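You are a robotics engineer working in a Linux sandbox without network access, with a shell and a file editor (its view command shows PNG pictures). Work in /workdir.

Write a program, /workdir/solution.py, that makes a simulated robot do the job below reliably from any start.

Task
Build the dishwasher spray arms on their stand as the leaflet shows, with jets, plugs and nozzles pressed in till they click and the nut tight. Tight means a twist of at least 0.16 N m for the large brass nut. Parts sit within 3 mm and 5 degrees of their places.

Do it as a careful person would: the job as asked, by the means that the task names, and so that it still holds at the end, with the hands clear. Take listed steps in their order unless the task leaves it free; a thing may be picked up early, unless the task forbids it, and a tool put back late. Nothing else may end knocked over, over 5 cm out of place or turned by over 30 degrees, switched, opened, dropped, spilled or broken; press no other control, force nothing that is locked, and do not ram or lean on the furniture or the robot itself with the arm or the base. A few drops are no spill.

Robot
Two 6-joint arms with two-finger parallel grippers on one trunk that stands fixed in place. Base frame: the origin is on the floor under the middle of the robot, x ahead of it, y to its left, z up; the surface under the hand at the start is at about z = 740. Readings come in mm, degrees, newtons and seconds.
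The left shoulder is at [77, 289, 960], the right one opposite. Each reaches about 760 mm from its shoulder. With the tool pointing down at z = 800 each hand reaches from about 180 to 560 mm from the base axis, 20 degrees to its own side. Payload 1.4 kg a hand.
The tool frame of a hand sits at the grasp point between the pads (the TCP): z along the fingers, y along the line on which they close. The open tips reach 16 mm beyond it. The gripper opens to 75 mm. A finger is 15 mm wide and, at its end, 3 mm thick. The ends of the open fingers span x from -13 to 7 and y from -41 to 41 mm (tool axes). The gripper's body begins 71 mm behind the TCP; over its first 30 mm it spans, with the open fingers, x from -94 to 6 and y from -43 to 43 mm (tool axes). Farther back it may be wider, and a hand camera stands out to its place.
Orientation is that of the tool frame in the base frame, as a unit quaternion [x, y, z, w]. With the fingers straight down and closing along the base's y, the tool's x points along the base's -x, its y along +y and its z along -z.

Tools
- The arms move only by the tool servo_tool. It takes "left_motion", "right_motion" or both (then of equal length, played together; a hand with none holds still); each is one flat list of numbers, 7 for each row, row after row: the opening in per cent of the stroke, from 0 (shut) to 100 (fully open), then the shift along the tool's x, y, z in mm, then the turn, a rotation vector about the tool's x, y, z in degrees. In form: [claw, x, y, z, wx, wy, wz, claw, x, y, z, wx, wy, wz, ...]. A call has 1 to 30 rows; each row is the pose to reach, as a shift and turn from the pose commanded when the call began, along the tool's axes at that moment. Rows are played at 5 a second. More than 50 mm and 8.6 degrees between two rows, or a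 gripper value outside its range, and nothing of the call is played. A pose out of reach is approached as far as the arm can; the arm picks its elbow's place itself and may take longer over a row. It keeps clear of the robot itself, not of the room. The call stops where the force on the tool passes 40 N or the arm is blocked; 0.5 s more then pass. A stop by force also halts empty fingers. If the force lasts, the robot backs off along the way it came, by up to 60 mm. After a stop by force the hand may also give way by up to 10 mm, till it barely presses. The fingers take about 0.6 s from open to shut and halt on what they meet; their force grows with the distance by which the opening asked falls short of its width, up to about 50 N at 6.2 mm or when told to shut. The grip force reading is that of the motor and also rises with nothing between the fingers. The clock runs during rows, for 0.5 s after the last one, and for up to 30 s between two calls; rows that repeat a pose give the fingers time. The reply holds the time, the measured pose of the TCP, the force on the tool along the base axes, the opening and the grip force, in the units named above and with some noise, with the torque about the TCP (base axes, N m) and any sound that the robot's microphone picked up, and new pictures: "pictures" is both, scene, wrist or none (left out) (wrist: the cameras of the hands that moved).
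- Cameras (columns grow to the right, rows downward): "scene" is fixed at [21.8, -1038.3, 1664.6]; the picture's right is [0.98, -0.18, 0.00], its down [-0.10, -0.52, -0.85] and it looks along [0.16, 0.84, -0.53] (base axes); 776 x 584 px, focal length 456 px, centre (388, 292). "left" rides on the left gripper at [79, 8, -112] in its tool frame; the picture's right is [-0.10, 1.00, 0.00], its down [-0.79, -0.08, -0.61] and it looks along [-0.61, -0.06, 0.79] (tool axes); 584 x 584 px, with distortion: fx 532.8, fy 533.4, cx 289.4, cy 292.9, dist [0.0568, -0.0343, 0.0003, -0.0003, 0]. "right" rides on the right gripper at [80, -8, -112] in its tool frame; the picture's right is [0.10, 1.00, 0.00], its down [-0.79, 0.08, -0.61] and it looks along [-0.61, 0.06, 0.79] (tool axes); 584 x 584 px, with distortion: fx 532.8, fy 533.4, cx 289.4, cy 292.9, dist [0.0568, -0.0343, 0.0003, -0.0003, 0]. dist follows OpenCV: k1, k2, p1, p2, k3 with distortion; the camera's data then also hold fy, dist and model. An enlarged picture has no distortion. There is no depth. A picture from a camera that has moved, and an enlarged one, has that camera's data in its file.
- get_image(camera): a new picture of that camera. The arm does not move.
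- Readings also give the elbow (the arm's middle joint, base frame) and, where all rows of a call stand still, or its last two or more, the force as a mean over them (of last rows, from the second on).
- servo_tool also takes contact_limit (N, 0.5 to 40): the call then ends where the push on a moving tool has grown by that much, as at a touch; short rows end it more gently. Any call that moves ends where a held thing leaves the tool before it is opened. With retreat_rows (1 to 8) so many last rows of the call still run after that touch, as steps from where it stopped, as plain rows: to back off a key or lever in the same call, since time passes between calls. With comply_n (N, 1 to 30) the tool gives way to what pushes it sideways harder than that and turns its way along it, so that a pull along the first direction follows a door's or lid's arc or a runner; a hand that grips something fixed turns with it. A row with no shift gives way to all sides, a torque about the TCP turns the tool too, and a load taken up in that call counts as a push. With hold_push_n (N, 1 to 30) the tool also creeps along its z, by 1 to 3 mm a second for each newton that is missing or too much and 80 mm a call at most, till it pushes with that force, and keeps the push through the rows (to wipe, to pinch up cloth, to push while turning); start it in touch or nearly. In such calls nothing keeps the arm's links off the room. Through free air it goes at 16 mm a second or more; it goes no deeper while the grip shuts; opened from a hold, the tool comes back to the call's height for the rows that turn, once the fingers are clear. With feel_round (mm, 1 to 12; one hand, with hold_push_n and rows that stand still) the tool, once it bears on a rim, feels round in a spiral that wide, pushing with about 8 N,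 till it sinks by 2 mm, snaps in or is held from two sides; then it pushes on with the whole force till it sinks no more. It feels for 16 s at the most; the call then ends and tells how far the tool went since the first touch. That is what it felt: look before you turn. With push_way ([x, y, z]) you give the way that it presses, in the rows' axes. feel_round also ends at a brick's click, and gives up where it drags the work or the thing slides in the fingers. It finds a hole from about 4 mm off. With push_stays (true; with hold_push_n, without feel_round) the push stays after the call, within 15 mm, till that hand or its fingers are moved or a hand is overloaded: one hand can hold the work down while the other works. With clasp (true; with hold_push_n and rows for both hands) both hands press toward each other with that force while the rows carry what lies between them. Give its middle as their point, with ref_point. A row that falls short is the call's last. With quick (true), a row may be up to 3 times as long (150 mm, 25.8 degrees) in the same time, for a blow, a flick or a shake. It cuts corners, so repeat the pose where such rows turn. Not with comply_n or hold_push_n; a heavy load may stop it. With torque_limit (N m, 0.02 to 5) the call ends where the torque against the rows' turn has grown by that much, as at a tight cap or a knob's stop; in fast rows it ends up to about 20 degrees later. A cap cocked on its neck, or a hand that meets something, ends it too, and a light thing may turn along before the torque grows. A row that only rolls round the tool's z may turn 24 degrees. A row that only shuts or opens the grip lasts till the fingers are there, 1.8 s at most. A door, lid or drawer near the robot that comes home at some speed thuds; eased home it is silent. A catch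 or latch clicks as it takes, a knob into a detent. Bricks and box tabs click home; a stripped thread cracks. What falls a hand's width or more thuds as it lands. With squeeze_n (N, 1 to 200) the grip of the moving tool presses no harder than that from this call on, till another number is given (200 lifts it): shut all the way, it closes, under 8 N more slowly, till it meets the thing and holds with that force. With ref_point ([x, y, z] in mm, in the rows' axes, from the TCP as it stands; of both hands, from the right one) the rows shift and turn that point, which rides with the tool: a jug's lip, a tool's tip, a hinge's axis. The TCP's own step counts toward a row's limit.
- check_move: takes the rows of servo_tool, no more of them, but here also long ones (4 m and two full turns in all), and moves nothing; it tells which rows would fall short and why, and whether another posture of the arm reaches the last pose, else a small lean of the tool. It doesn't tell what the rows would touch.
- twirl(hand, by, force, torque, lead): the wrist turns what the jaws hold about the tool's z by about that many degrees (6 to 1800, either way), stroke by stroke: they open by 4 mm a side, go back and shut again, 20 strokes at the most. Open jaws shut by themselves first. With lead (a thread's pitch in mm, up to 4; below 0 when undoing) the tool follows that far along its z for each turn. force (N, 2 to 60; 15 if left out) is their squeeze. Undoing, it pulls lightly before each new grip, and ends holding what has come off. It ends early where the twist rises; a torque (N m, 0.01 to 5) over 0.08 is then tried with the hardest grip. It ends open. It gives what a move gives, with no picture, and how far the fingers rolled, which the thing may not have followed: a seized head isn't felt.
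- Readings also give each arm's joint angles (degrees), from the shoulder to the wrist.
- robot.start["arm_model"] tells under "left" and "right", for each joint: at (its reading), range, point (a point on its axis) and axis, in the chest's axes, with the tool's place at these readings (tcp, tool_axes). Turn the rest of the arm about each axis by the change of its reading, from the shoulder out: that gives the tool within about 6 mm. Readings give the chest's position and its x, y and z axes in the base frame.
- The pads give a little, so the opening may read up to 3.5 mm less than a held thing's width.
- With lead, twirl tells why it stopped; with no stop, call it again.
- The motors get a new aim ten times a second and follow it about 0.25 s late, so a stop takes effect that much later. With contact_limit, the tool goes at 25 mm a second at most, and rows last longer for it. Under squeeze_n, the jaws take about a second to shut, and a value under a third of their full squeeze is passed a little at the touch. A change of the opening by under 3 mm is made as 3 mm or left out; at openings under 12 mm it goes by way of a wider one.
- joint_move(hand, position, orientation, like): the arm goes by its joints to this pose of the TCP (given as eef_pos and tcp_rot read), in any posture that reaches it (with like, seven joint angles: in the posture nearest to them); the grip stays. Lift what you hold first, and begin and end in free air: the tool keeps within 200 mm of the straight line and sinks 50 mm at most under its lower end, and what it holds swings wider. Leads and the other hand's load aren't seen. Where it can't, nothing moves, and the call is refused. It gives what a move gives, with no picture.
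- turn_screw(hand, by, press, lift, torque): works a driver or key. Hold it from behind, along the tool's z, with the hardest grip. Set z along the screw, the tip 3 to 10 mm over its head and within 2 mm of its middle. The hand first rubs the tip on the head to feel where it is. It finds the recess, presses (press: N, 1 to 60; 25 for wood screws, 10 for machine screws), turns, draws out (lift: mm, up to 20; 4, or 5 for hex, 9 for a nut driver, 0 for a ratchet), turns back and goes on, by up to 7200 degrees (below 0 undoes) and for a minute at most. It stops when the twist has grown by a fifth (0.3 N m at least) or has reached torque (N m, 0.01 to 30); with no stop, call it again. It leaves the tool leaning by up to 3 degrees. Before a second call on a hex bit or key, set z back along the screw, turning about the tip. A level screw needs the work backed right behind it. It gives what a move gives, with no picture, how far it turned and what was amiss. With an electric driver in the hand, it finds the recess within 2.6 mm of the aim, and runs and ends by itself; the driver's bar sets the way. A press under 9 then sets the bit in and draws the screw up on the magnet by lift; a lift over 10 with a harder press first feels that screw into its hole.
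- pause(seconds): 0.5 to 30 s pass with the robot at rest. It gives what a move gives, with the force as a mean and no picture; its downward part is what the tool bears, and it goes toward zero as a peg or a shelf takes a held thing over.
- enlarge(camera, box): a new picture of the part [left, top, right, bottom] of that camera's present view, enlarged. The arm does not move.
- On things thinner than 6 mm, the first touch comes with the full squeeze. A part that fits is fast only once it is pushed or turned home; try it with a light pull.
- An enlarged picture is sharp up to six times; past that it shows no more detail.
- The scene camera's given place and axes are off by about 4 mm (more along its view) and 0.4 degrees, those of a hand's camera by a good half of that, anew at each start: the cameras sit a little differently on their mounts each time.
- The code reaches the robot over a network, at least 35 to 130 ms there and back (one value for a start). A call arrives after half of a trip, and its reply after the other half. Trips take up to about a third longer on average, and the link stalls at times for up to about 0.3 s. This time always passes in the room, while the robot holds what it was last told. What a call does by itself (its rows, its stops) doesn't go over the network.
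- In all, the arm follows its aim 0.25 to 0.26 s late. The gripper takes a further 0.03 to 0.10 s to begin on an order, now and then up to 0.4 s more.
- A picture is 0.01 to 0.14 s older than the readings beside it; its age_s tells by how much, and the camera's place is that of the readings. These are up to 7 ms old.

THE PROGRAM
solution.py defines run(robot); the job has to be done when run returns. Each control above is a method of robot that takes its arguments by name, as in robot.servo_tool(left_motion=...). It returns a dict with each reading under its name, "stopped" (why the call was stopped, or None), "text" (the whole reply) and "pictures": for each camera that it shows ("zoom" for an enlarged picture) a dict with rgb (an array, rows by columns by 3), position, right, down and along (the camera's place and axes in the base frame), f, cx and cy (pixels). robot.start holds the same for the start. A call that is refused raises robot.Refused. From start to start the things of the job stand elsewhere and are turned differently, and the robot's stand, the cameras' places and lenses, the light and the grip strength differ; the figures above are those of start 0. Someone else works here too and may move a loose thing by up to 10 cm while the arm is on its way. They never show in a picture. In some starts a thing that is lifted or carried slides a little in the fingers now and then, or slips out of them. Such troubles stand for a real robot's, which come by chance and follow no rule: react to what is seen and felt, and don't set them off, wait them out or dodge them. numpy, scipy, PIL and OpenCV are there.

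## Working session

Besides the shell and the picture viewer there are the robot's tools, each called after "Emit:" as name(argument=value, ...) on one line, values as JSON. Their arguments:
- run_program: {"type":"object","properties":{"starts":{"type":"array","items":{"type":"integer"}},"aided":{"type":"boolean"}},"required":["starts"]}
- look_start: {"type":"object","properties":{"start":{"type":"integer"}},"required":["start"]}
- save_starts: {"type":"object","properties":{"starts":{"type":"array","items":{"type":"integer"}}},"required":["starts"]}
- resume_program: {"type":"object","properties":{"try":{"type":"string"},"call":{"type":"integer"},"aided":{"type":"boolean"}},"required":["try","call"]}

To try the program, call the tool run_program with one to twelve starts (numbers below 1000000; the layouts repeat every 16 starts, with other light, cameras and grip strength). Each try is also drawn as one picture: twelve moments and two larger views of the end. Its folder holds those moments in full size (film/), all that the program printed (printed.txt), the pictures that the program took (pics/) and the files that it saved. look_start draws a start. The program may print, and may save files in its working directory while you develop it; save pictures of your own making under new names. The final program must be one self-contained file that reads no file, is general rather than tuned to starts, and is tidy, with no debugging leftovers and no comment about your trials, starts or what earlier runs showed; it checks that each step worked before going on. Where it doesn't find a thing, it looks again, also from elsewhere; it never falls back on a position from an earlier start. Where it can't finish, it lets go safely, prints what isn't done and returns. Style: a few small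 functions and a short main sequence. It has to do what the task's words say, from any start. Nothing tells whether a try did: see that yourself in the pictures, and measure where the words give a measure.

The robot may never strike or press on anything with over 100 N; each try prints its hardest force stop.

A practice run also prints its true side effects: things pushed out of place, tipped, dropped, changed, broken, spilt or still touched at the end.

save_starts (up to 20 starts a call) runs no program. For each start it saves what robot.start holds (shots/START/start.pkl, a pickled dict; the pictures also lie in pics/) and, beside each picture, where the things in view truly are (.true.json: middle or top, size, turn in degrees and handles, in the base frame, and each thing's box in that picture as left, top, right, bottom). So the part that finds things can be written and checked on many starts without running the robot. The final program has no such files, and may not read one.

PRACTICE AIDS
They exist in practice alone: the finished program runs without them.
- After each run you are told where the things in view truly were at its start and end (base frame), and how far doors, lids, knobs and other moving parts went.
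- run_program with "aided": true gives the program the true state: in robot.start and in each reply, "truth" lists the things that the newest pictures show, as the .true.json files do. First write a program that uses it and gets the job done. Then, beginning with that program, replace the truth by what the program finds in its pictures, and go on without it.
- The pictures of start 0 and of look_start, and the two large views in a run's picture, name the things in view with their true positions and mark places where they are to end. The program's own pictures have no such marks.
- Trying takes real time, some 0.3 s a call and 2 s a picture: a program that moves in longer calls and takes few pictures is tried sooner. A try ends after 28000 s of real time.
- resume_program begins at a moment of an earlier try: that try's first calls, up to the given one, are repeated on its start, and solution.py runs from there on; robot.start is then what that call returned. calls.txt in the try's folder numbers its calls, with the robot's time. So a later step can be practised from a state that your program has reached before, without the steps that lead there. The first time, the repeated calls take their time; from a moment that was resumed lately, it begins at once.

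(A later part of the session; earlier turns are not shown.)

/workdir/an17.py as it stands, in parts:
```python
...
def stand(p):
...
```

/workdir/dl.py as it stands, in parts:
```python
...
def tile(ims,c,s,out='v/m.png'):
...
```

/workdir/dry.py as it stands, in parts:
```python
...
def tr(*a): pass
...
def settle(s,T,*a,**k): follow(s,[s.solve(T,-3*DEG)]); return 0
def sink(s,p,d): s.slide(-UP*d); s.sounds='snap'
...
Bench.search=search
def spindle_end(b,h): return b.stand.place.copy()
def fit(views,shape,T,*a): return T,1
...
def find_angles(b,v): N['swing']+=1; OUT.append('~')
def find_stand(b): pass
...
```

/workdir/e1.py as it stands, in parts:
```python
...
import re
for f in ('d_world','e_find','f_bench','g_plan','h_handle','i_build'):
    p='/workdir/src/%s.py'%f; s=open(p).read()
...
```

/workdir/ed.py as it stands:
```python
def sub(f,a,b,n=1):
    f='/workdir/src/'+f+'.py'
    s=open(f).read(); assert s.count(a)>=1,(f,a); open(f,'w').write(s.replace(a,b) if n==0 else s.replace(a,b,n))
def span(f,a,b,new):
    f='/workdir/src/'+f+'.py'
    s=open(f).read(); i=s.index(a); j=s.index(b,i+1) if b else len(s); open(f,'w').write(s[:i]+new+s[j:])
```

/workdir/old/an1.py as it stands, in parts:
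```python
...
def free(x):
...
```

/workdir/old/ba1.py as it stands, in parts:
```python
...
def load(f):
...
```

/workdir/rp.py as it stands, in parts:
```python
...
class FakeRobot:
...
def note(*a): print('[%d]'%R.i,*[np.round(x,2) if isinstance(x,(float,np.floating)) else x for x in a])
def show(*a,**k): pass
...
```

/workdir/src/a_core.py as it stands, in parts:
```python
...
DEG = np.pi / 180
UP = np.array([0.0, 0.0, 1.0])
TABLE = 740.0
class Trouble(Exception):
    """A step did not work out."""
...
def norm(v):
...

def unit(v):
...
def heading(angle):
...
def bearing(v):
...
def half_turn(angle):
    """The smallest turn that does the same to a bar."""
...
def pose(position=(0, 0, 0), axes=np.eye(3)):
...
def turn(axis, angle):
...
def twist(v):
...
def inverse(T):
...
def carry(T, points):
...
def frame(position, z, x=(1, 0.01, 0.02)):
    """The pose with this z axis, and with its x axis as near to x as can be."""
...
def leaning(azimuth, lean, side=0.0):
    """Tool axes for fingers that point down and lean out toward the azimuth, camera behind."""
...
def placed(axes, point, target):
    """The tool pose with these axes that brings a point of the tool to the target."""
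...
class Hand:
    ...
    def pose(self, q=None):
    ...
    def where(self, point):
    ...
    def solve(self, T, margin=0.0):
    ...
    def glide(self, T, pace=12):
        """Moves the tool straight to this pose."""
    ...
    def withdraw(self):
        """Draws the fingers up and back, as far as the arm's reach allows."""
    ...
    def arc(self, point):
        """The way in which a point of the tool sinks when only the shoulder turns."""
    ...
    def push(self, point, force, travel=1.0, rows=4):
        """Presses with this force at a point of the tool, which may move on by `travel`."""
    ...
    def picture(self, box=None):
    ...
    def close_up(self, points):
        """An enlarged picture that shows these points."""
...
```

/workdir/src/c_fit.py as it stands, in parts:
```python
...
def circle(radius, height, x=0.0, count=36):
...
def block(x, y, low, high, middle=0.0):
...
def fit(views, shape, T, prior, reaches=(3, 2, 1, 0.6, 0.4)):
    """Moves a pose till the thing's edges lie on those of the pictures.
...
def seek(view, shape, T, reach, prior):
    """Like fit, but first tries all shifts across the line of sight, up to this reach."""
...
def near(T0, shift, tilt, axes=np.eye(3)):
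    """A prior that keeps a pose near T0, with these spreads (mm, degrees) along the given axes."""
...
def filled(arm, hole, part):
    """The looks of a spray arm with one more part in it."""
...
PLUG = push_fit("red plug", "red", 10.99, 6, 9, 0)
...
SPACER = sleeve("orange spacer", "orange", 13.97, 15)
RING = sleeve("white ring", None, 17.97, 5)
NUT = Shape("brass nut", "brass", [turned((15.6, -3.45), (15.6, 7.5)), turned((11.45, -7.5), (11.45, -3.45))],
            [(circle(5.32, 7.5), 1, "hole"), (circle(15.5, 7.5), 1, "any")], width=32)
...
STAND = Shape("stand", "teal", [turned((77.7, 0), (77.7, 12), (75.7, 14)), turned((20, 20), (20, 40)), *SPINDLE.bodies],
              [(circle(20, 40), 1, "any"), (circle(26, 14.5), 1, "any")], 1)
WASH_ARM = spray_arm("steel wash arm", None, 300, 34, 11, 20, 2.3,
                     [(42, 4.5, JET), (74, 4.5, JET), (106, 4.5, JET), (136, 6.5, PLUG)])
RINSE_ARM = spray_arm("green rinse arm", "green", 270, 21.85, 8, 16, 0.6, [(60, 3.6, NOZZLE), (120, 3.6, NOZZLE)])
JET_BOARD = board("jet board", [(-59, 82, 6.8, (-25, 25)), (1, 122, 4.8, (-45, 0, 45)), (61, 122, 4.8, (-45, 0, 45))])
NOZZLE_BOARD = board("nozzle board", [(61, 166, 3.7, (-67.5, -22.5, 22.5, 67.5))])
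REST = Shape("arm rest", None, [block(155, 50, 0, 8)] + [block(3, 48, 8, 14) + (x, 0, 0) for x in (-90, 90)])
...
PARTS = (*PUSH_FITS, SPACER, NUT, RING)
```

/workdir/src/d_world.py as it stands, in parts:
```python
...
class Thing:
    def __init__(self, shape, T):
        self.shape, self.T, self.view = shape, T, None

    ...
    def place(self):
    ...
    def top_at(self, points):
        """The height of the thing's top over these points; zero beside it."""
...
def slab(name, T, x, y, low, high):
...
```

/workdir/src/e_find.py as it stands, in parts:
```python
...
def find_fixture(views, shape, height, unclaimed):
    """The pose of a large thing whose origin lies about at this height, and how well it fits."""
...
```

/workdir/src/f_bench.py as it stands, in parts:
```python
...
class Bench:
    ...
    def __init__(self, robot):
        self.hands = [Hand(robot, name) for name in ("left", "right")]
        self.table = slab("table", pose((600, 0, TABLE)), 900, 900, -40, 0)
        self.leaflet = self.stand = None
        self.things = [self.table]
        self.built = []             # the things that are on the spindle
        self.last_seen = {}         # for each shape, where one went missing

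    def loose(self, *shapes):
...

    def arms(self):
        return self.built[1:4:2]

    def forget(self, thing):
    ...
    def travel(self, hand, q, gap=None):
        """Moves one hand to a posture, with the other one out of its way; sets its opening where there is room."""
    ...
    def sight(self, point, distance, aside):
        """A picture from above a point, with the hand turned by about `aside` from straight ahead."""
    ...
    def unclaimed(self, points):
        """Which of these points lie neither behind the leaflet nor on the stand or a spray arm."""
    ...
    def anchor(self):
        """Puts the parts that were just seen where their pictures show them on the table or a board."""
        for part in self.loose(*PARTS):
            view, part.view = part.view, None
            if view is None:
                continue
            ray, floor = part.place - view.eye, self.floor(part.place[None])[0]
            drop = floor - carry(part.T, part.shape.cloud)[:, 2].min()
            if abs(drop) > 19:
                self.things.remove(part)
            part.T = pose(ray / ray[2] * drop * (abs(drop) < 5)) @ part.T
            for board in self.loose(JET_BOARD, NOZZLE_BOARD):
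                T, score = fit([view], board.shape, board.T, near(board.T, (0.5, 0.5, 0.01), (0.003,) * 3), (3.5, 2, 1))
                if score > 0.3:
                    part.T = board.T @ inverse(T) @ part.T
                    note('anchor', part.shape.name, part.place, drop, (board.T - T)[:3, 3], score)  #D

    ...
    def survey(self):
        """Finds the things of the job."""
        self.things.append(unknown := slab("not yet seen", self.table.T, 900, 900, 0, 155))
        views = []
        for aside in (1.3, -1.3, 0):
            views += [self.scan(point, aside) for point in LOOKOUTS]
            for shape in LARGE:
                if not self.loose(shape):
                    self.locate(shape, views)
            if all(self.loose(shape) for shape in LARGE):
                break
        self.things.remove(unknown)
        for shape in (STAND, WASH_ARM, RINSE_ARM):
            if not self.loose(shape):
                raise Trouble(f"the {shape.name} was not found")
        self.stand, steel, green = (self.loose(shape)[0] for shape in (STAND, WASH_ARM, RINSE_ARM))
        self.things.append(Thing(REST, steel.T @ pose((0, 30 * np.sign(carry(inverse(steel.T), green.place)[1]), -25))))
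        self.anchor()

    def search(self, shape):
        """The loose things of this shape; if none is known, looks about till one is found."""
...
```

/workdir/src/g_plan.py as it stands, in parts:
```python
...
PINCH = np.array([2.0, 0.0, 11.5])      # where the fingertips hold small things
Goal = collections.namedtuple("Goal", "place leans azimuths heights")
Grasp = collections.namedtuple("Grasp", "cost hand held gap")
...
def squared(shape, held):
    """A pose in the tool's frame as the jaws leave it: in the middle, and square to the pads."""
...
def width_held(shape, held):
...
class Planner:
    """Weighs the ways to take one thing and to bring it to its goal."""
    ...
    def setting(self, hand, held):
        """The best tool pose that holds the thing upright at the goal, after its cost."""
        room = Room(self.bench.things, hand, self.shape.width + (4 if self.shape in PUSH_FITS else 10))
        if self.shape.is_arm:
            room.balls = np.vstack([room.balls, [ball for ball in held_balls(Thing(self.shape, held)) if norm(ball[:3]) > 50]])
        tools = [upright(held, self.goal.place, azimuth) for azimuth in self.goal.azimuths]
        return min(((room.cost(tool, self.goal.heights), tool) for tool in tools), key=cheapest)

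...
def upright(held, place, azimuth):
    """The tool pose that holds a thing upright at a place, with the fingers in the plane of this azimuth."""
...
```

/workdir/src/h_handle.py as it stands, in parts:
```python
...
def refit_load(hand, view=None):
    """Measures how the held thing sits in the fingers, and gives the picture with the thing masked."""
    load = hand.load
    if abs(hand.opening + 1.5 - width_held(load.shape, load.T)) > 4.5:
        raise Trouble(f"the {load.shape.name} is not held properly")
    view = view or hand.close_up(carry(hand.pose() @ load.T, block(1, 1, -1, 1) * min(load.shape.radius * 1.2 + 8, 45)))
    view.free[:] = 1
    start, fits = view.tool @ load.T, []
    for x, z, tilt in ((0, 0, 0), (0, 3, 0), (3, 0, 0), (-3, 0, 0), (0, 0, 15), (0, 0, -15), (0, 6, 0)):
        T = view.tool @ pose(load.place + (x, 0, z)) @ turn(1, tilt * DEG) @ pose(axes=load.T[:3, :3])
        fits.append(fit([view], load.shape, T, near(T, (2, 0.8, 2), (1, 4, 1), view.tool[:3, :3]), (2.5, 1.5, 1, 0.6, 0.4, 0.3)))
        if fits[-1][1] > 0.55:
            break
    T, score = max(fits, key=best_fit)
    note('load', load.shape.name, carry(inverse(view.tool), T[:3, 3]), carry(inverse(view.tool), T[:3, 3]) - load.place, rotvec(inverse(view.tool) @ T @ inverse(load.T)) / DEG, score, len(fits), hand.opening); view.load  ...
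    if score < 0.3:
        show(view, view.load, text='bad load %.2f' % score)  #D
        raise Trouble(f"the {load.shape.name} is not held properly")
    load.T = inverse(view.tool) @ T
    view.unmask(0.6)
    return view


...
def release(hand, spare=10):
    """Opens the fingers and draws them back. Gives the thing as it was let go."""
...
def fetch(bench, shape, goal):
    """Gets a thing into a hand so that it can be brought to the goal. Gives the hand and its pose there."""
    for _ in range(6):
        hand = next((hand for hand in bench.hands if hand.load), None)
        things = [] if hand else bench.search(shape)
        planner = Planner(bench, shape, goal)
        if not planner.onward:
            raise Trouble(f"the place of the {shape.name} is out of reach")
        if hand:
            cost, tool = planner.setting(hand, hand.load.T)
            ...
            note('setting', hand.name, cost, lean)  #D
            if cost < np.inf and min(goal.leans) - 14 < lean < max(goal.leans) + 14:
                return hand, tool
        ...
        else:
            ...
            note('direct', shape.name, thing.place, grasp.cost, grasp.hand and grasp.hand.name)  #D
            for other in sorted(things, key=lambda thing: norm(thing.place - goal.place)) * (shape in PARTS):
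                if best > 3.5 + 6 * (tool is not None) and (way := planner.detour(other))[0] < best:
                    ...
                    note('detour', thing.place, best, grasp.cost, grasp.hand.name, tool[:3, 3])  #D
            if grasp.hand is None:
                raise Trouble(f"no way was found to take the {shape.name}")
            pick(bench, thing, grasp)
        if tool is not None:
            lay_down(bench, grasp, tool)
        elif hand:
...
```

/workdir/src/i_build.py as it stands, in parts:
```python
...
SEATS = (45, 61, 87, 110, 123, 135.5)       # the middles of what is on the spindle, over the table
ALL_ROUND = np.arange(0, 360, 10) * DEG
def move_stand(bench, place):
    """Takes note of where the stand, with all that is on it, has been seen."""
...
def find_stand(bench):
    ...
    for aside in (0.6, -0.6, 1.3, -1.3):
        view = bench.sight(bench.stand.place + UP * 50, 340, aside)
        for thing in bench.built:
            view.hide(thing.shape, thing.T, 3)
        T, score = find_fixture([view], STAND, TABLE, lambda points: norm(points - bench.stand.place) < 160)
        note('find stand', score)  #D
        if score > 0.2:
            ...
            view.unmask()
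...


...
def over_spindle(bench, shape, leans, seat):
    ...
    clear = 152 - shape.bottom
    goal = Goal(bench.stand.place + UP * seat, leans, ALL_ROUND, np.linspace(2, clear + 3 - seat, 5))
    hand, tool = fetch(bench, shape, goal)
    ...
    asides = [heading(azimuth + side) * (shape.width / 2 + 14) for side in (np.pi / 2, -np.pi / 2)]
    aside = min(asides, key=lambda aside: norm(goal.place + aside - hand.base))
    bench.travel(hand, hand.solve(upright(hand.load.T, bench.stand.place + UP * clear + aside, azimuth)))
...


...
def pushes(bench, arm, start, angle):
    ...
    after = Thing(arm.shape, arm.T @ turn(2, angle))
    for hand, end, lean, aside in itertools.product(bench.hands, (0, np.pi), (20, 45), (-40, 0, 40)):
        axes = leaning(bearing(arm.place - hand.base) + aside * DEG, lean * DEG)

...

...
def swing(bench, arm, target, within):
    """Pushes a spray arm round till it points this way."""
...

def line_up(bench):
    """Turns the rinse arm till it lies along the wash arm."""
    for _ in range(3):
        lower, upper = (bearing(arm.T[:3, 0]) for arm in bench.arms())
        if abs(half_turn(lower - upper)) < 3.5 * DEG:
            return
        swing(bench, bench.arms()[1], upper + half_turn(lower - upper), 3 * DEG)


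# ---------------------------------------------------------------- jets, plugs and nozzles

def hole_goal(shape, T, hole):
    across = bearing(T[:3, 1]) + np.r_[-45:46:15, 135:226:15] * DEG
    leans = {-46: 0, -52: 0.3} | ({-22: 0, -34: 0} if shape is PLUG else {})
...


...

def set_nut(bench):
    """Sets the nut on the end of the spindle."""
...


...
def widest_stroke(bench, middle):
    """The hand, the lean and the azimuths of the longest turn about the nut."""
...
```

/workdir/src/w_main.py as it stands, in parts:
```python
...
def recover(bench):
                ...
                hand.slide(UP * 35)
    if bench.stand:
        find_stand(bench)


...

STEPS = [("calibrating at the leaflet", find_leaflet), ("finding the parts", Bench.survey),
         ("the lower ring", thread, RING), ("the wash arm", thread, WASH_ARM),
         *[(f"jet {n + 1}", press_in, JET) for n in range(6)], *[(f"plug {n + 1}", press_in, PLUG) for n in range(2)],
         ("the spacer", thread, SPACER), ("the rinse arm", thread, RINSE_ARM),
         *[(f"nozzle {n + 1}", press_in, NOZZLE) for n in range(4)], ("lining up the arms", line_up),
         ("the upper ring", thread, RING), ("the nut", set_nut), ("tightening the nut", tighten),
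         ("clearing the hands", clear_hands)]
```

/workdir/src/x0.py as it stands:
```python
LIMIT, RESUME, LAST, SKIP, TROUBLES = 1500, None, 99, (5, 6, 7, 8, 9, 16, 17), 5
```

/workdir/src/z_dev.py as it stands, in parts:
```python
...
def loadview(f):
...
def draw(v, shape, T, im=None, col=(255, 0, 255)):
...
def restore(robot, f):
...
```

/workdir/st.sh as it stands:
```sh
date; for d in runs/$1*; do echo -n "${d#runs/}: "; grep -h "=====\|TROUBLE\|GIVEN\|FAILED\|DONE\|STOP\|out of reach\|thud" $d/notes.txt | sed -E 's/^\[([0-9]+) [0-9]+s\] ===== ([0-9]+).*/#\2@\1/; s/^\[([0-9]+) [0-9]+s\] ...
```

```bash
cd /workdir; python - <<'E'
from ed import *
sub('g_plan','Goal = collections.namedtuple("Goal", "place leans azimuths heights")','Goal = collections.namedtuple("Goal", "T leans azimuths heights")')
sub('g_plan','tools = [upright(held, self.goal.place, azimuth) for azimuth in self.goal.azimuths]','tools = [self.goal.T @ upright(held, 0, azimuth) for azimuth in self.goal.azimuths]')
sub('h_handle','norm(thing.place - goal.place)','norm(thing.place - goal.T[:3, 3])')
sub('i_build','goal = Goal(bench.stand.place + UP * seat, leans','goal = Goal(pose(bench.stand.place + UP * seat), leans')
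sub('i_build','norm(goal.place + aside - hand.base)','norm(goal.T[:3, 3] + aside - hand.base)')
span('i_build','def hole_goal','def set_nut','''def tilted(arm, T, hole):
    """The turn by which a bar, loose on the spindle, gives way to a push at this hole."""
    return twist([0, 0, 0, *np.cross(UP, T[:3, 0]) * np.sign(hole[0]) * 0.88 / arm.shape.top])


def hole_goal(arm, hole, shape):
    across = bearing(arm.T[:3, 1]) + np.r_[-45:46:15, 135:226:15] * DEG
    leans = {-46: 0, -52: 0.3} | ({-22: 0, -34: 0} if shape is PLUG else {})
    return Goal(pose(carry(arm.T, hole) + UP * 6) @ tilted(arm, arm.T, hole), leans, across, (0, 14, 32))


def next_hole(bench, arm, shape):
    """Chooses the hole that is filled next; turns the arm first if that pays."""
    holes = [hole for hole, part in arm.shape.holes if part is shape]
    holder = bench.holder()
    side = holder.side if holder else np.sign(np.median([thing.place[1] for thing in bench.search(shape)]))

    def costs(T):
        now, arm.T = arm.T, T
        planners = [Planner(bench, shape, hole_goal(arm, hole, shape)._replace(leans={-46: 0})) for hole in holes]
        arm.T = now
        return [min([7] + [cost + (3 if holder else 1.5) * (hand.side != side) for (hand, _), cost in planner.onward.items()])
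                for planner in planners]

    if min(now := costs(arm.T)) > 1.2:
        turns = {angle: costs(arm.T @ turn(2, angle * DEG)) for angle in range(-165, 181, 15) if angle}
        angle = min(turns, key=lambda angle: min(turns[angle]) + np.mean(turns[angle]) / 2 + abs(angle) / 300)
        note('holes', np.array(now), angle, np.array(turns[angle]))  #D
        if min(turns[angle]) < min(now) - 0.8:
            swing(bench, arm, bearing(arm.T[:3, 0]) + angle * DEG, 7 * DEG)
            now = costs(arm.T)
    note('holes', np.array(now))  #D
    return holes[np.argmin(now)]


def measure(hand, arm, hole, level, spread):
    """Measures the held part and the bar, whose height is known to this spread, in one picture. Gives the bar's pose."""
    view = refit_load(hand, hand.close_up(carry(level, hole + block(46 if arm.shape is WASH_ARM else 66, 18, 0, 20))))
    fits = []
    for angle in (0, 7, -7, 14, -14, 22, -22, 30, -30):
        start = level @ turn(2, angle * DEG)
        fits.append(seek(view, arm.shape, start, 8, near(start, (0.6, 0.6, spread), (0.1, 0.1, 0.75), start[:3, :3])))
        if fits[-1][1] > 0.5:
            break
    T, score = max(fits, key=best_fit)
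    rel = inverse(T) @ hand.pose() @ hand.load.T; note('measure', carry(rel, UP * hand.load.shape.bottom) - hole, rel[:2, 2] / DEG, (T - arm.T)[:3, 3], round(bearing(T[:3, 0]) / DEG, 1), len(fits), score); show(view, view.load, (arm.shape, T), text='aim %.2f' % score)  #D
    if score < 0.38:
        raise Trouble(f"the {arm.shape.name} is not where it was")
    arm.T = frame(arm.place, UP, T[:3, 0])
    return frame(T[:3, 3], UP, T[:3, 0])


def aim(hand, arm, hole, azimuth):
    """Brings the stem's tip just over the hole, tilted as the bar will tilt. Gives the tip and the hole's mouth."""
    level = arm.T
    for attempt in range(9):
        level = measure(hand, arm, hole, level, 0.05 if attempt else 1)
        tip, mouth = carry(hand.load.T, UP * hand.load.shape.bottom), carry(level, hole)
        axes, slope = tilted(arm, level, hole) @ upright(hand.load.T, mouth, azimuth), hand.arc(tip) / hand.arc(tip)[2]
        off = hand.where(tip) - mouth - UP
        landing = norm((off - slope * off[2])[:2])
        note('landing', landing, off[2])  #D
        if landing < 0.45 + 0.04 * attempt and off[2] < 6:
            return tip, mouth
        if off[2] > 9:
            hand.glide(placed(axes, tip, mouth + UP + slope * 5))
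            hand.settle(placed(axes, tip, mouth + UP + slope * 4.5), tip, 0.7, unit(slope), 1.2, 0.8 * DEG, tries=3)
        else:
            hand.settle(placed(axes, tip, mouth + UP + slope * 3), tip, 0.3, unit(slope), 1.2, 1.2 * DEG, tries=4)
    raise Trouble(f"the {hand.load.shape.name} cannot be brought over its hole")


def press(hand, tip, mouth, give):
    """Presses harder and harder, while the bar gives way by about so much. Tells whether there was a click."""
    hand.sounds = ""
    hand.sink(tip, (hand.where(tip) - mouth)[2] + 3 + give)
    for force in (7, 13, 17, 21):
        if "snap" in hand.sounds or (mouth - hand.where(tip))[2] > 21 + force:
            break
        with contextlib.suppress(Stopped):
            hand.push(tip, -UP * force)
        note('push', force, hand.where(tip) - mouth, hand.reply[hand.name + '_wrist_force'], hand.opening)  #D
    if "snap" not in hand.sounds: show(hand.close_up(mouth + block(40, 40, -10, 20)), text='no snap')  #D
    hand.push(tip, -UP, rows=2)
    return "snap" in hand.sounds


def press_in(bench, shape):
    """Puts one jet, plug or nozzle into the upper arm and presses it till it clicks."""
    arm = bench.arms()[-1]
    hole = next_hole(bench, arm, shape)
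    hand, tool = fetch(bench, shape, hole_goal(arm, hole, shape))
    azimuth = bearing(tool[:3, 1]) - np.pi / 2
    bench.travel(hand, hand.solve(pose(UP * 24 - heading(azimuth) * 4) @ tool, -2 * DEG))
    for _ in range(2):
        tip, mouth = aim(hand, arm, hole, azimuth)
        if press(hand, tip, mouth, abs(hole[0]) * 0.88 / arm.shape.top):
            release(hand, 5)
            arm.shape = filled(arm.shape, hole, shape)
            return
        for height in (-3, 22):     # held upright, the stem comes out without taking the bar along
            hand.glide(placed(upright(hand.load.T, mouth, azimuth), tip, mouth + UP * height), pace=6)
    raise Trouble(f"a {shape.name} does not click in")


# ---------------------------------------------------------------- the nut

NUT_GRIP = np.array([3.0, 0.0, 14.0])
PITCH = 1.25


''')
sub('i_build','46 if arm.shape is WASH_ARM else 66','46 if arm.shape.colour is None else 66')
sub('f_bench','''    def arms(self):''','''    def holder(self):
        return next((hand for hand in self.hands if hand.load), None)

    def arms(self):''')
sub('h_handle','hand = next((hand for hand in bench.hands if hand.load), None)','hand = bench.holder()')
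sub('i_build','itertools.product(bench.hands, (0, np.pi), (20, 45), (-40, 0, 40)):','itertools.product([hand for hand in bench.hands if not hand.load], (0, np.pi), (20, 45), (-40, 0, 40)):')
sub('f_bench','if abs(drop) > 19:','if abs(drop) > 19 or not self.unclaimed(part.place[None])[0]:')
sub('h_handle','''            if grasp.hand is None:
''','''            if grasp.hand is None:
                for other in bench.loose(shape, *PARTS):    # look again at it and at what is in the way
                    if norm(other.place - thing.place) < 70:
                        bench.forget(other)
''')
sub('i_build','''        T, score = find_fixture([view], STAND, TABLE, lambda points: norm(points - bench.stand.place) < 160)
''','''        T, score = max(find_fixture([view], STAND, TABLE, lambda points: norm(points - bench.stand.place) < 160),
                       fit([view], STAND, bench.stand.T, near(bench.stand.T, (8, 8, 0.1), (0.1, 0.1, 3)), (5, 2.5, 1.5)), key=best_fit)
''')
sub('i_build','bench.sight(bench.stand.place + UP * 50, 340, aside)','bench.sight(bench.stand.place + UP * 35, 350, aside)')
E
ls runs/036_start40 runs/035_start40 2>&1 | head -30; for s in 40 41 42 43 44 45 46 47; do bash st.sh 036_start$s | tail -1; done
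```

```text
ls: cannot access 'runs/035_start40': No such file or directory
runs/036_start40:
calls.txt
cp_01.pkl
cp_02.pkl
film
film.png
log.pkl
notes.txt
pics
printed.txt
solution.py
views
036_start40: #0@0 #1@30 #2@78 @124 !white ring does not go on the spindle @162 !white ring does not go on the spindle @199 !white ring does not go on the spindle @237 !white ring does not go on the spindle @270 !white ring does not go on the spindle @270 FAILED Traceback (most recent call last): 
036_start41: #0@0 #1@30 #2@74 #3@100 #4@148 @152 !steel wash arm was not seen on the stand #5@181 @208 DONE [208 580s] DON
036_start42: #0@0 #1@30 #2@75 #3@113 @124 STOP l held thing left the tool; the commanded  @124 !left arm was stopped in row 6 (left hand): the @141 !spindle is not where it was @141 !left arm cannot reach that far @141 !left arm cannot reach that far @141 !left arm cannot reach that far @141 FAILED Traceback (most recent call last): 
036_start43: #0@0 #1@30 #2@78 #3@103 @105 !steel wash arm is not where it was @112 !steel wash arm is not where it was @118 !steel wash arm is not where it was @125 !steel wash arm is not where it was @133 !steel wash arm is not where it was @133 FAILED   File "solution.py", line 1844, in pers 
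036_start44: #0@0 #1@30 #2@75 #3@109 @122 !spindle is not where it was @130 !stand was not found @138 !stand was not found @146 !stand was not found @154 !stand was not found @154 FAILED Traceback (most recent call last): 
036_start45: #0@0 #1@30 #2@74 #3@100 @103 !steel wash arm is not where it was @160 !steel wash arm does not go on the spindle @169 !stand was not found @177 !stand was not found @185 !stand was not found @185 FAILED Traceback (most recent call last): 
036_start46: #0@0 #1@30 #2@75 @77 !white ring is not where it was #3@101 @156 !steel wash arm does not go on the spindle @157 !left arm cannot reach that far @157 !left arm cannot reach that far @157 !left arm cannot reach that far @157 !left arm cannot reach that far @157 FAILED Traceback (most recent call last): 
036_start47: #0@0 #1@30 #2@75 #3@96 @149 !steel wash arm does not go on the spindle @158 !stand was not found @166 !stand was not found @174 !stand was not found @182 !stand was not found @182 FAILED Traceback (most recent call last): 
```

```bash
cd /workdir; cat > q21.py <<'E'
exec(open('rp.py').read())
d='runs/036_start40'; R=FakeRobot(d); B,_=restore(R,d+'/cp_02.pkl')
print(B.stand.place,B.leaflet.place,[h.base for h in B.hands])
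base=list(B.things); S0=B.stand.T.copy()
for shift in (0,-20,-38):
    B.stand.T=pose((shift,0,0))@S0; p=B.stand.place; print('shift',shift)
    B.things=list(base); B.built=[]
    for k,(sh,seat) in enumerate(zip((RING,WASH_ARM,SPACER,RINSE_ARM,RING,NUT),SEATS)):
        leans={l:abs(l-35)/25 for l in range(25,46 if sh.is_arm else 51,5)}
        clear=152-sh.bottom
        P=Planner(B,sh,Goal(pose(p+UP*seat),leans,ALL_ROUND,np.linspace(2,clear+3-seat,5)))
        print(' ',sh.name,{(h.name[0],l):round(c,1) for (h,l),c in P.onward.items()})
        t=Thing(sh,pose(p+UP*seat)); B.built.append(t); B.things.append(t)
        if sh.is_arm:
            for hole,part in sh.holes:
                if hole[0]<0: continue
                best={}
                for a in range(0,360,15):
                    t.T=pose(p+UP*seat)@turn(2,a*DEG)
                    for (h,l),c in Planner(B,part,hole_goal(t,hole,part)._replace(leans={-46:0})).onward.items(): best.setdefault(h.name[0],{})[a]=round(float(c),1)
                print('    ',hole[0],best)
            t.T=pose(p+UP*seat)@turn(2,90*DEG)
    h,l,az=widest_stroke(B,p+UP*136); print('  stroke',h.name,l/DEG,len(az)*5)
E
timeout 500 python q21.py 2>&1 | sed 's/np.float64//g'
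```

```text
[656.6  105.04 740.01] [823.81 110.47 848.05] [array([ 62.41, 302.62, 965.2 ]), array([  63.83, -303.05,  969.82])]
shift 0
  white ring {('l', 45): (0.8), ('l', 50): (0.8)}
  steel wash arm {('l', 45): (1.2)}
     42 {}
     74 {'l': {180: 1.2, 195: 1.1, 210: 1.5}}
     106 {'l': {120: 1.2, 135: 1.0, 150: 1.2, 180: 1.0, 195: 0.9, 210: 0.9, 225: 1.3}}
     136 {'l': {105: 1.3, 120: 1.0, 135: 1.0, 150: 0.9, 165: 0.9, 180: 0.9, 195: 1.0, 210: 1.0, 225: 1.2}, 'r': {210: 1.7, 225: 1.4}}
  orange spacer {('l', 45): (0.7), ('l', 50): (0.7)}
  green rinse arm {('l', 45): (0.6)}
     60 {}
     120 {'l': {120: 1.1, 135: 1.0, 150: 1.1, 180: 1.0, 195: 1.0, 210: 1.0, 225: 1.3}}
  white ring {('l', 45): (0.7), ('l', 50): (0.7)}
  brass nut {('l', 45): (0.7), ('l', 50): (0.7)}
  stroke left 55.0 95
shift -20
  white ring {('l', 40): (0.8), ('l', 45): (0.6), ('l', 50): (0.8)}
  steel wash arm {('l', 40): (0.6), ('l', 45): (0.5)}
     42 {'l': {180: 1.7, 195: 1.8}}
     74 {'l': {135: 1.7, 150: 2.0, 180: 1.0, 195: 0.9, 210: 0.9, 225: 1.2}}
     106 {'l': {105: 1.2, 120: 0.9, 135: 0.9, 150: 1.0, 180: 1.0, 195: 0.9, 210: 0.9, 225: 1.0}}
     136 {'l': {105: 1.0, 120: 0.9, 135: 0.9, 150: 0.9, 165: 0.9, 180: 0.9, 195: 0.9, 210: 1.0, 225: 1.1}, 'r': {180: 2.1, 195: 1.5, 210: 1.2, 225: 1.2, 240: 1.5}}
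  orange spacer {('l', 40): (0.6), ('l', 45): (0.5), ('l', 50): (0.7)}
  green rinse arm {('l', 40): (0.5), ('l', 45): (0.5)}
     60 {'l': {180: 1.2, 195: 1.1, 210: 1.3}}
     120 {'l': {105: 1.1, 120: 0.9, 135: 0.9, 150: 1.0, 165: 1.7, 180: 1.0, 195: 1.0, 210: 1.0, 225: 1.1}, 'r': {240: 1.8}}
  white ring {('l', 40): (0.6), ('l', 45): (0.6), ('l', 50): (0.7)}
  brass nut {('l', 40): (0.5), ('l', 45): (0.5), ('l', 50): (0.7)}
  stroke left 45.0 85
shift -38
  white ring {('l', 40): (0.6), ('l', 45): (0.6), ('l', 50): (0.8)}
  steel wash arm {('l', 35): (0.6), ('l', 40): (0.3), ('l', 45): (0.4)}
     42 {'l': {135: 1.6, 180: 1.1, 195: 1.0, 210: 1.7}}
     74 {'l': {120: 1.1, 135: 1.0, 150: 1.3, 180: 1.0, 195: 0.9, 210: 0.9, 225: 0.9}}
     106 {'l': {105: 0.9, 120: 0.8, 135: 0.8, 150: 1.0, 165: 1.3, 180: 0.9, 195: 0.9, 210: 0.9, 225: 0.9}, 'r': {240: 1.7, 255: 2.3}}
     136 {'l': {105: 0.9, 120: 0.9, 135: 0.8, 150: 0.9, 165: 0.9, 180: 0.9, 195: 0.8, 210: 0.8, 225: 1.2}, 'r': {195: 1.3, 210: 1.1, 225: 1.1, 240: 1.4}}
  orange spacer {('l', 35): (0.8), ('l', 40): (0.4), ('l', 45): (0.5), ('l', 50): (0.7)}
  green rinse arm {('l', 35): (0.5), ('l', 40): (0.3), ('l', 45): (0.4)}
     60 {'l': {180: 1.1, 195: 1.0, 210: 1.0, 225: 1.1}}
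     120 {'l': {105: 0.9, 120: 0.9, 135: 0.9, 150: 1.0, 165: 1.2, 180: 1.0, 195: 0.9, 210: 1.0, 225: 1.0}, 'r': {180: 2.1, 195: 1.6, 240: 1.5}}
  white ring {('l', 35): (0.6), ('l', 40): (0.4), ('l', 45): (0.5), ('l', 50): (0.7)}
  brass nut {('l', 35): (0.6), ('l', 40): (0.3), ('l', 45): (0.5), ('l', 50): (0.7)}
  stroke left 40.0 85
```

```bash
cd /workdir; python - <<'E'
import glob,json,numpy as np
for s in range(16):
    f=glob.glob('shots/%d/pics/*scene*.true.json'%s)[0]; T=json.load(open(f)); T=T if isinstance(T,list) else T.get('things',T)
    st=[t for t in T if 'stand' in t['name']][0]; c=np.array(st['centre'])
    print(s,c,[(t['name'][-10:],t['centre'],t['yaw']) for t in T if 'arm' in t['name'] and 'stand' not in t['name']])
E
ls shots/8/pics
```

```text
0 [532. -80. 812.] [('l wash arm', [388.0, -60.0, 765.0], -90.0), (' rinse arm', [325.0, -60.0, 762.0], -90.0), ('rest board', [358.0, -60.0, 747.0], -90.0)]
1 [594.  60. 812.] [('l wash arm', [443.0, -1.0, 765.0], -97.0), (' rinse arm', [381.0, 7.0, 762.0], -97.0)]
2 [590.  -3. 812.] [('l wash arm', [443.0, 25.0, 765.0], -92.0), (' rinse arm', [354.0, 37.0, 756.0], 87.0)]
3 [590. 118. 812.] [('l wash arm', [448.0, 128.0, 765.0], -93.0), (' rinse arm', [385.0, 131.0, 762.0], -93.0)]
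4 [526. -27. 812.] [('l wash arm', [386.0, -49.0, 765.0], -94.0), (' rinse arm', [322.0, -67.0, 762.0], -98.0)]
5 [490.   1. 812.] [('l wash arm', [338.0, -12.0, 765.0], -88.0), (' rinse arm', [275.0, -14.0, 762.0], -88.0)]
6 [456. 159. 812.] [('l wash arm', [338.0, 140.0, 765.0], -90.0), (' rinse arm', [275.0, 140.0, 762.0], -90.0)]
7 [484. -54. 812.] [('l wash arm', [338.0, -10.0, 765.0], -90.0), (' rinse arm', [275.0, -10.0, 762.0], -90.0)]
8 [657. 105. 812.] [('l wash arm', [486.0, 49.0, 765.0], -95.0), (' rinse arm', [424.0, 55.0, 762.0], -95.0)]
9 [527. -66. 812.] [('l wash arm', [386.0, -63.0, 765.0], -85.0), (' rinse arm', [313.0, -26.0, 762.0], -87.0)]
10 [531.  53. 812.] [('l wash arm', [386.0, 82.0, 765.0], -84.0), (' rinse arm', [324.0, 75.0, 762.0], -84.0)]
11 [474. -70. 812.] [('l wash arm', [338.0, -60.0, 765.0], -90.0), (' rinse arm', [254.0, -31.0, 759.0], -95.0)]
12 [528. -74. 812.] [('l wash arm', [391.0, -29.0, 765.0], -90.0), (' rinse arm', [328.0, -29.0, 762.0], -90.0)]
13 [515.  49. 812.] [('l wash arm', [388.0, -10.0, 765.0], -90.0), (' rinse arm', [325.0, -10.0, 762.0], -90.0)]
14 [486.  95. 812.] [('l wash arm', [348.0, 44.0, 765.0], -88.0), (' rinse arm', [285.0, 42.0, 762.0], -88.0)]
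15 [518. -52. 812.] [('l wash arm', [388.0, 2.0, 765.0], -88.0), (' rinse arm', [325.0, -1.0, 762.0], -88.0)]
000_left.json
000_left.png
000_left.true.json
000_right.json
000_right.png
000_right.true.json
000_scene.json
000_scene.png
000_scene.true.json
```

View /workdir/shots/8/pics/000_scene.png

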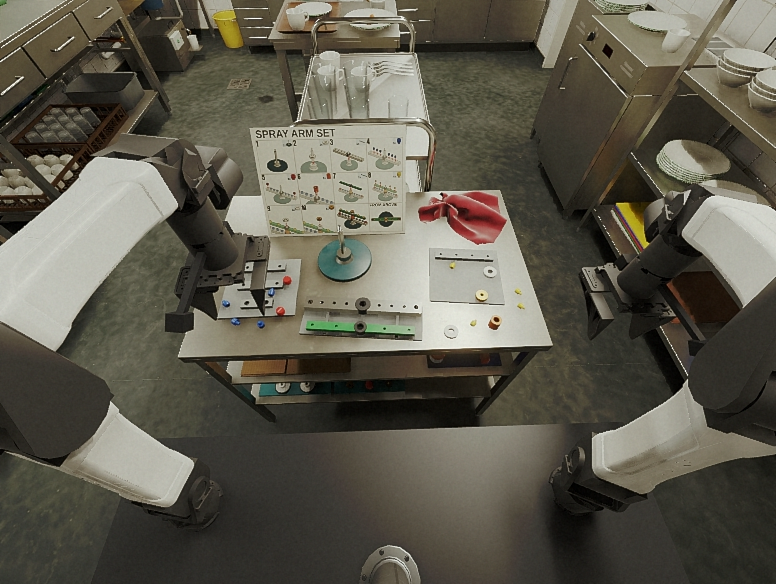

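```bash
cd /workdir; cat > q22.py <<'E'
exec(open('dl.py').read())
import time
SHP={s.name:s for s in (*PARTS,WASH_ARM,RINSE_ARM)}
rng=np.random.default_rng(0)
def old(view,shape,L):
    fits=[]
    for x, z, tilt in ((0, 0, 0), (0, 3, 0), (3, 0, 0), (-3, 0, 0), (0, 0, 15), (0, 0, -15), (0, 6, 0)):
        T = view.tool @ pose(L[:3,3] + (x, 0, z)) @ turn(1, tilt * DEG) @ pose(axes=L[:3, :3])
        fits.append(fit([view], shape, T, near(T, (2, 0.8, 2), (1, 4, 1), view.tool[:3, :3]), (2.5, 1.5, 1, 0.6, 0.4, 0.3)))
        if fits[-1][1] > 0.55: break
    return max(fits,key=best_fit)
def new(view,shape,L):
    T=view.tool@L
    return seek(view,shape,T,5,near(T, (2, 0.8, 2), (1, 4, 1), view.tool[:3, :3]))
ims=[]
for f in sorted(glob.glob('runs/03[78]*/views/*.pkl')):
    t=pickle.load(open(f,'rb'))
    if isinstance(t['tag'],str) or len(t['tag'])!=1: continue
    n,P=t['tag'][0]; L=inverse(t['tool'])@P
    if n not in SHP or norm(L[:3,3])>25 or t['opening']>45 or abs(t['opening']+1.5-width_held(SHP[n],L))>3: continue
    v=loadview(f[:-4]+'.png'); v.free[:]=1
    L=squared(SHP[n],L); L[:3,3]+=rng.normal(0,1,3)*(1,0,1)
    if '038_start52' in f and t['call']==206: L[:3,3]=(-2.4,0,15)
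    a,b=old(v,SHP[n],L),new(v,SHP[n],L)
    if min(a[1],b[1])<.55 or norm((a[0]-b[0])[:3,3])>1:
        print(f[5:16],t['call'],n,round(a[1],2),round(b[1],2),carry(inverse(v.tool),a[0][:3,3]),carry(inverse(v.tool),b[0][:3,3]))
        if len(ims)<15: ims.append(draw(v,SHP[n],b[0],draw(v,SHP[n],a[0]),(0,255,0)))
tile(ims,5,380)
E
timeout 500 python q22.py
```

```text
037_start49 670 orange spacer 0.52 0.52 [ 1.44 -0.03  9.21] [ 1.44 -0.02  9.21]
037_start50 462 orange spacer 0.47 0.46 [-6.34  0.68  9.4 ] [-6.17  0.63  9.15]
037_start51 90 white ring 0.57 0.61 [ 2.24  0.02 17.21] [ 3.89  0.24 14.15]
037_start52 174 blue jet 0.18 0.81 [11.98 -0.71 13.21] [ 7.79 -1.07 13.21]
037_start53 93 white ring 0.25 0.21 [-0.58 -0.91 15.85] [ 2.41 -4.06 16.22]
038_start52 206 red plug 0.35 0.71 [-5.7  -1.08 19.19] [-3.08 -0.98 16.23]
038_start55 273 orange spacer 0.53 0.53 [ 1.95 -1.11  9.52] [ 1.95 -1.11  9.52]
```

View /workdir/v/m.png

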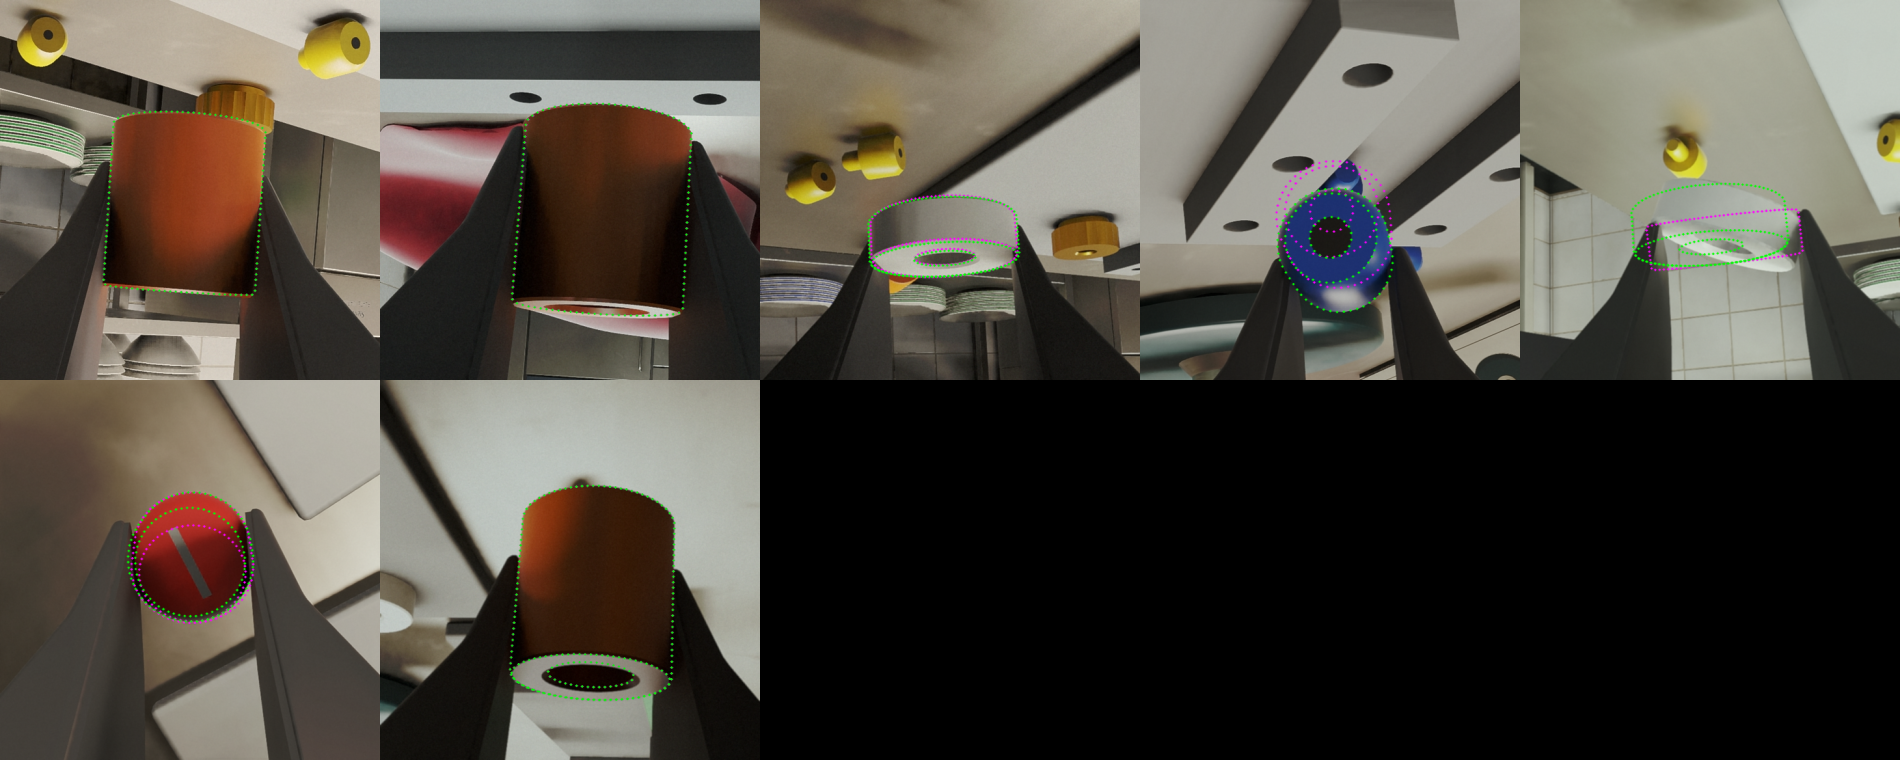

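```bash
cd /workdir; python - <<'E'
from ed import *
span('h_handle','    start, fits = view.tool @ load.T, []','    T, score = max(fits, key=best_fit)\n    note(\'load\'','''    start, spreads = view.tool @ load.T, ((2, 0.8, 2), (1, 4, 1), view.tool[:3, :3])
    fits = [seek(view, load.shape, start, 5, near(start, *spreads))]
    for x, z, tilt in ((0, 0, 0), (0, 0, 15), (0, 0, -15), (0, 3, 0), (3, 0, 0), (-3, 0, 0), (0, 6, 0)):
        if fits[-1][1] < 0.55:
            T = view.tool @ pose(load.place + (x, 0, z)) @ turn(1, tilt * DEG) @ pose(axes=load.T[:3, :3])
            fits.append(fit([view], load.shape, T, near(T, *spreads), (2.5, 1.5, 1, 0.6, 0.4, 0.3)))
''')
sub('i_build','pose(carry(arm.T, hole) + UP * 6) @ tilted','pose(carry(arm.T, hole) + UP * 7) @ tilted')
sub('d_world','self.shape, self.T, self.view = shape, T, None','self.shape, self.T = shape, T\n        self.view, self.badly_held = None, False')
sub('h_handle','< lean < max(goal.leans) + 14:','< lean < max(goal.leans) + 14 and not hand.load.badly_held:')
sub('i_build','''    raise Trouble(f"a {shape.name} does not click in")''','''    hand.load.badly_held = True
    raise Trouble(f"a {shape.name} does not click in")''')
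sub('f_bench','''        self.things.append(unknown := slab("not yet seen", self.table.T, 900, 900, 0, 155))
        views = []''','''        unknown, views = slab("not yet seen", self.table.T, 900, 900, 0, 155), []
        self.things = [self.table, self.leaflet, unknown]''')
sub('f_bench','''        self.things.append(Thing(REST,''','''        self.home = self.stand.place.copy()
        self.things.append(Thing(REST,''')
sub('f_bench','self.leaflet = self.stand = None','self.leaflet = self.stand = self.home = None        # home: where the stand was found')
sub('i_build','''def spindle_end(''','''def draw_nearer(bench):
    """Slides the stand a little toward the robot if it stands at the very end of the arms' reach."""
    stand, toward, grip = bench.stand, heading(np.pi), np.array([-2.0, 0.0, 5.0])
    hand = min(bench.hands, key=lambda hand: norm(stand.place - hand.base))
    way = min(norm((stand.place - hand.base)[:2]) - 582, 38 - norm(stand.place - bench.home))
    others = bench.loose(REST, JET_BOARD, NOZZLE_BOARD, *PARTS)
    while way > 8 and any(thing.top_at(stand.place + toward * way + circle(82, 0, count=90)).any() for thing in others):
        way -= 4
    if way <= 8:
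        return
    bench.travel(hand, hand.solve(placed(leaning(bearing(stand.place - hand.base), 48 * DEG), grip, stand.place + UP * 64)), 45)
    hand.grip(0, 200)
    start = hand.where(grip)
    for force in np.arange(3, 24, 1.5):
        if abs(hand.opening - 13) < 4 and (left := way - (hand.where(grip) - start) @ toward) > 2:
            hand.push(grip, toward * force, min(left, 12))
            note('draw', force, hand.where(grip) - start, hand.reply[hand.name + '_wrist_force'], hand.opening)  #D
    move_stand(bench, stand.place + toward * ((hand.where(grip) - start) @ toward))
    hand.grip(45)
    hand.withdraw()
    find_stand(bench)
    note('drawn', way, stand.place - bench.home); tr('stand')  #D


def spindle_end(''')
span('i_build','def line_up','# ---------------------------------------------------------------- jets','''def line_up(bench):
    """Turns the rinse arm till it lies along the wash arm."""
    find_angles(bench, bench.sight(bench.arms()[1].place, 300, 0))
    for _ in range(4):
        lower, upper = (bearing(arm.T[:3, 0]) for arm in bench.arms())
        note('line up', half_turn(lower - upper) / DEG); tr('arm$')  #D
        if abs(half_turn(lower - upper)) < 3.5 * DEG:
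            return
        swing(bench, bench.arms()[1], upper + half_turn(lower - upper), 3 * DEG)
    raise Trouble("the spray arms are not in line")


''')
sub('w_main','''    if bench.stand:
        find_stand(bench)''','''    if bench.stand:
        with contextlib.suppress(Trouble):
            find_stand(bench)''')
sub('w_main','''Bench.survey),
''','''Bench.survey),
         ("drawing the stand within reach", draw_nearer),
''')
sub('w_main','''("tightening the nut", tighten),
''','''("tightening the nut", tighten),
         ("lining up the arms again", line_up), ''')
sub('w_main','line_up),          ("clearing','line_up), ("clearing')
E
tail -12 src/w_main.py; echo "LIMIT, RESUME, LAST, SKIP, TROUBLES = 2500, None, 99, (), 9" > src/x0.py; cat dry.py
```

```text
    for hand in bench.hands:
        bench.park(hand)


STEPS = [("calibrating at the leaflet", find_leaflet), ("finding the parts", Bench.survey),
         ("drawing the stand within reach", draw_nearer),
         ("the lower ring", thread, RING), ("the wash arm", thread, WASH_ARM),
         *[(f"jet {n + 1}", press_in, JET) for n in range(6)], *[(f"plug {n + 1}", press_in, PLUG) for n in range(2)],
         ("the spacer", thread, SPACER), ("the rinse arm", thread, RINSE_ARM),
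         *[(f"nozzle {n + 1}", press_in, NOZZLE) for n in range(4)], ("lining up the arms", line_up),
         ("the upper ring", thread, RING), ("the nut", set_nut), ("tightening the nut", tighten),
         ("lining up the arms again", line_up), ("clearing the hands", clear_hands)]
exec(open("/workdir/dl.py").read())
import traceback
OUT=[]; VERB=len(sys.argv)>2 and sys.argv[-1]=='v'
def note(*a):
    if VERB and a[0] not in('gripped','landing','push','stroke','entered','down','nut down'): print('  ',*[np.round(x,2) if isinstance(x,(float,np.floating)) else x for x in a],flush=True)
    if a[0] in ('TROUBLE',): OUT.append('!'+str(a[1]))
def show(*a,**k): pass
def keep(v,*a): return v
def count_trouble(): pass
def tr(*a): pass
def truth(*a): return []
N=collections.Counter()
class V:
    load=None
    def __init__(s,h): s.hand=h
    def hide(s,*a): pass
def play(s,aims,**k):
    N['calls']+=1; s.aim=aims[-1]; s.opening=s.gap if s.gap>0 else getattr(s,'w',0)
    if k: raise Stopped('torque')
def setq(s,q): s.read=q-s.offsets-s.bend(q-s.offsets,s.slack)
def follow(s,path,**k):
    if any(q is None for q in path): raise Trouble('cannot reach (follow) '+traceback.extract_stack()[-3].name)
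    setq(s,path[-1]); play(s,[s.read],**k)
def settle(s,T,*a,**k): follow(s,[s.solve(T,-3*DEG)]); return 0
def sink(s,p,d): s.slide(-UP*d); s.sounds='snap'
Hand.play=play; Hand.follow=follow; Hand.settle=settle; Hand.sink=sink; Hand.push=lambda *a,**k:None
Hand.picture=Hand.close_up=lambda s,*a:V(s)
def refit(b,h,t): pass
_route=Room.route
def route(s,a,b,*k):
    try: return _route(s,a,b,*k)
    except Trouble: print('ROUTE',a/DEG,b/DEG,s.clearance(a),s.clearance(b)); raise
Room.route=route
def refit_load(h,v=None): return V(h)
_pick=pick
def pick(b,t,g):
    note('pick',t.place,g.hand.name,(t.T@inverse(g.held))[:3,2],[bearing(a.T[:3,0])/DEG for a in b.arms()]); g.hand.w=width_held(t.shape,g.held); N['pick']+=1; OUT.append(g.hand.name[0].upper()+'%.1f'%g.cost); _pick(b,t,g)
_rel=release
def release(h,*a): h.last=_rel(h,*a); return h.last
def identify(s,h,shapes,spot):
    T=h.last.T; ax=T[:3,2]; T=pose(T[:3,3]) if abs(ax[2])>.9 else frame(T[:3,3],flat(ax),UP); s.things.append(Thing(shapes[0],up(T,s.floor(T[None,:3,3])[0]-carry(T,shapes[0].cloud)[:,2].min()))); OUT.append('>'); N['stage']+=1
Bench.identify=identify
def search(s,shape):
    if not s.loose(shape): raise Trouble('none '+shape.name)
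    return s.loose(shape)
Bench.search=search
def spindle_end(b,h): return b.stand.place.copy()
def fit(views,shape,T,*a): return T,1
seek=fit
def find_angles(b,v): N['swing']+=1; OUT.append('~')
def find_stand(b): pass
def measure(h,arm,hole,level): return level
def measure_nut(b,h,m): return m,m[2]-TABLE-135.5
rng=np.random.default_rng(0)
for d in sorted(sum([glob.glob('runs/%s'%x) for x in sys.argv[1].split(',')],[])):
    b=restore(FakeRobot(),glob.glob(d+'/cp_surveyed.pkl')[0]) if os.path.exists(d+'/cp_surveyed.pkl') else restore(FakeRobot(),d+'/cp_02.pkl')[0]
    b.stand=b.loose(STAND)[0]
    for t in b.things:
        if not hasattr(t.shape,'solids'): t.shape.solids=[solid(x) for x in t.shape.bodies]
    for t in b.loose(RING,NUT):
        if t.place[2]<742: b.things.remove(t)
    for t in pickle.load(open(d+'/things.pkl','rb')) if os.path.exists(d+'/things.pkl') else []:
        sh=shapeof(t)
        if sh and all(norm(p.place-t['centre'])>14 for p in b.loose(*PARTS)): b.things.append(Thing(sh,pose(t['centre'])@turn(2,t['yaw']*DEG)@turn(1,t['tilt']*DEG)@pose((0,0,-(sh.top+sh.bottom)/2))))
    N.clear(); t0=time.process_time(); line=[]
    for name,*step in STEPS[2:]:
        OUT.clear(); t1=time.process_time()
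        if VERB: print(name,flush=True)
        try: step[0](b,*step[1:])
        except Trouble as e:
            line.append('%s %s FAIL %s'%(name,''.join(OUT),e))
            if VERB: traceback.print_exc()
            checkpoint(b,'dry')
            break
        line.append(''.join(OUT))
    print(d[5:],dict(N),'%.0fs'%(time.process_time()-t0),'\n   ',' | '.join(line),flush=True)
```

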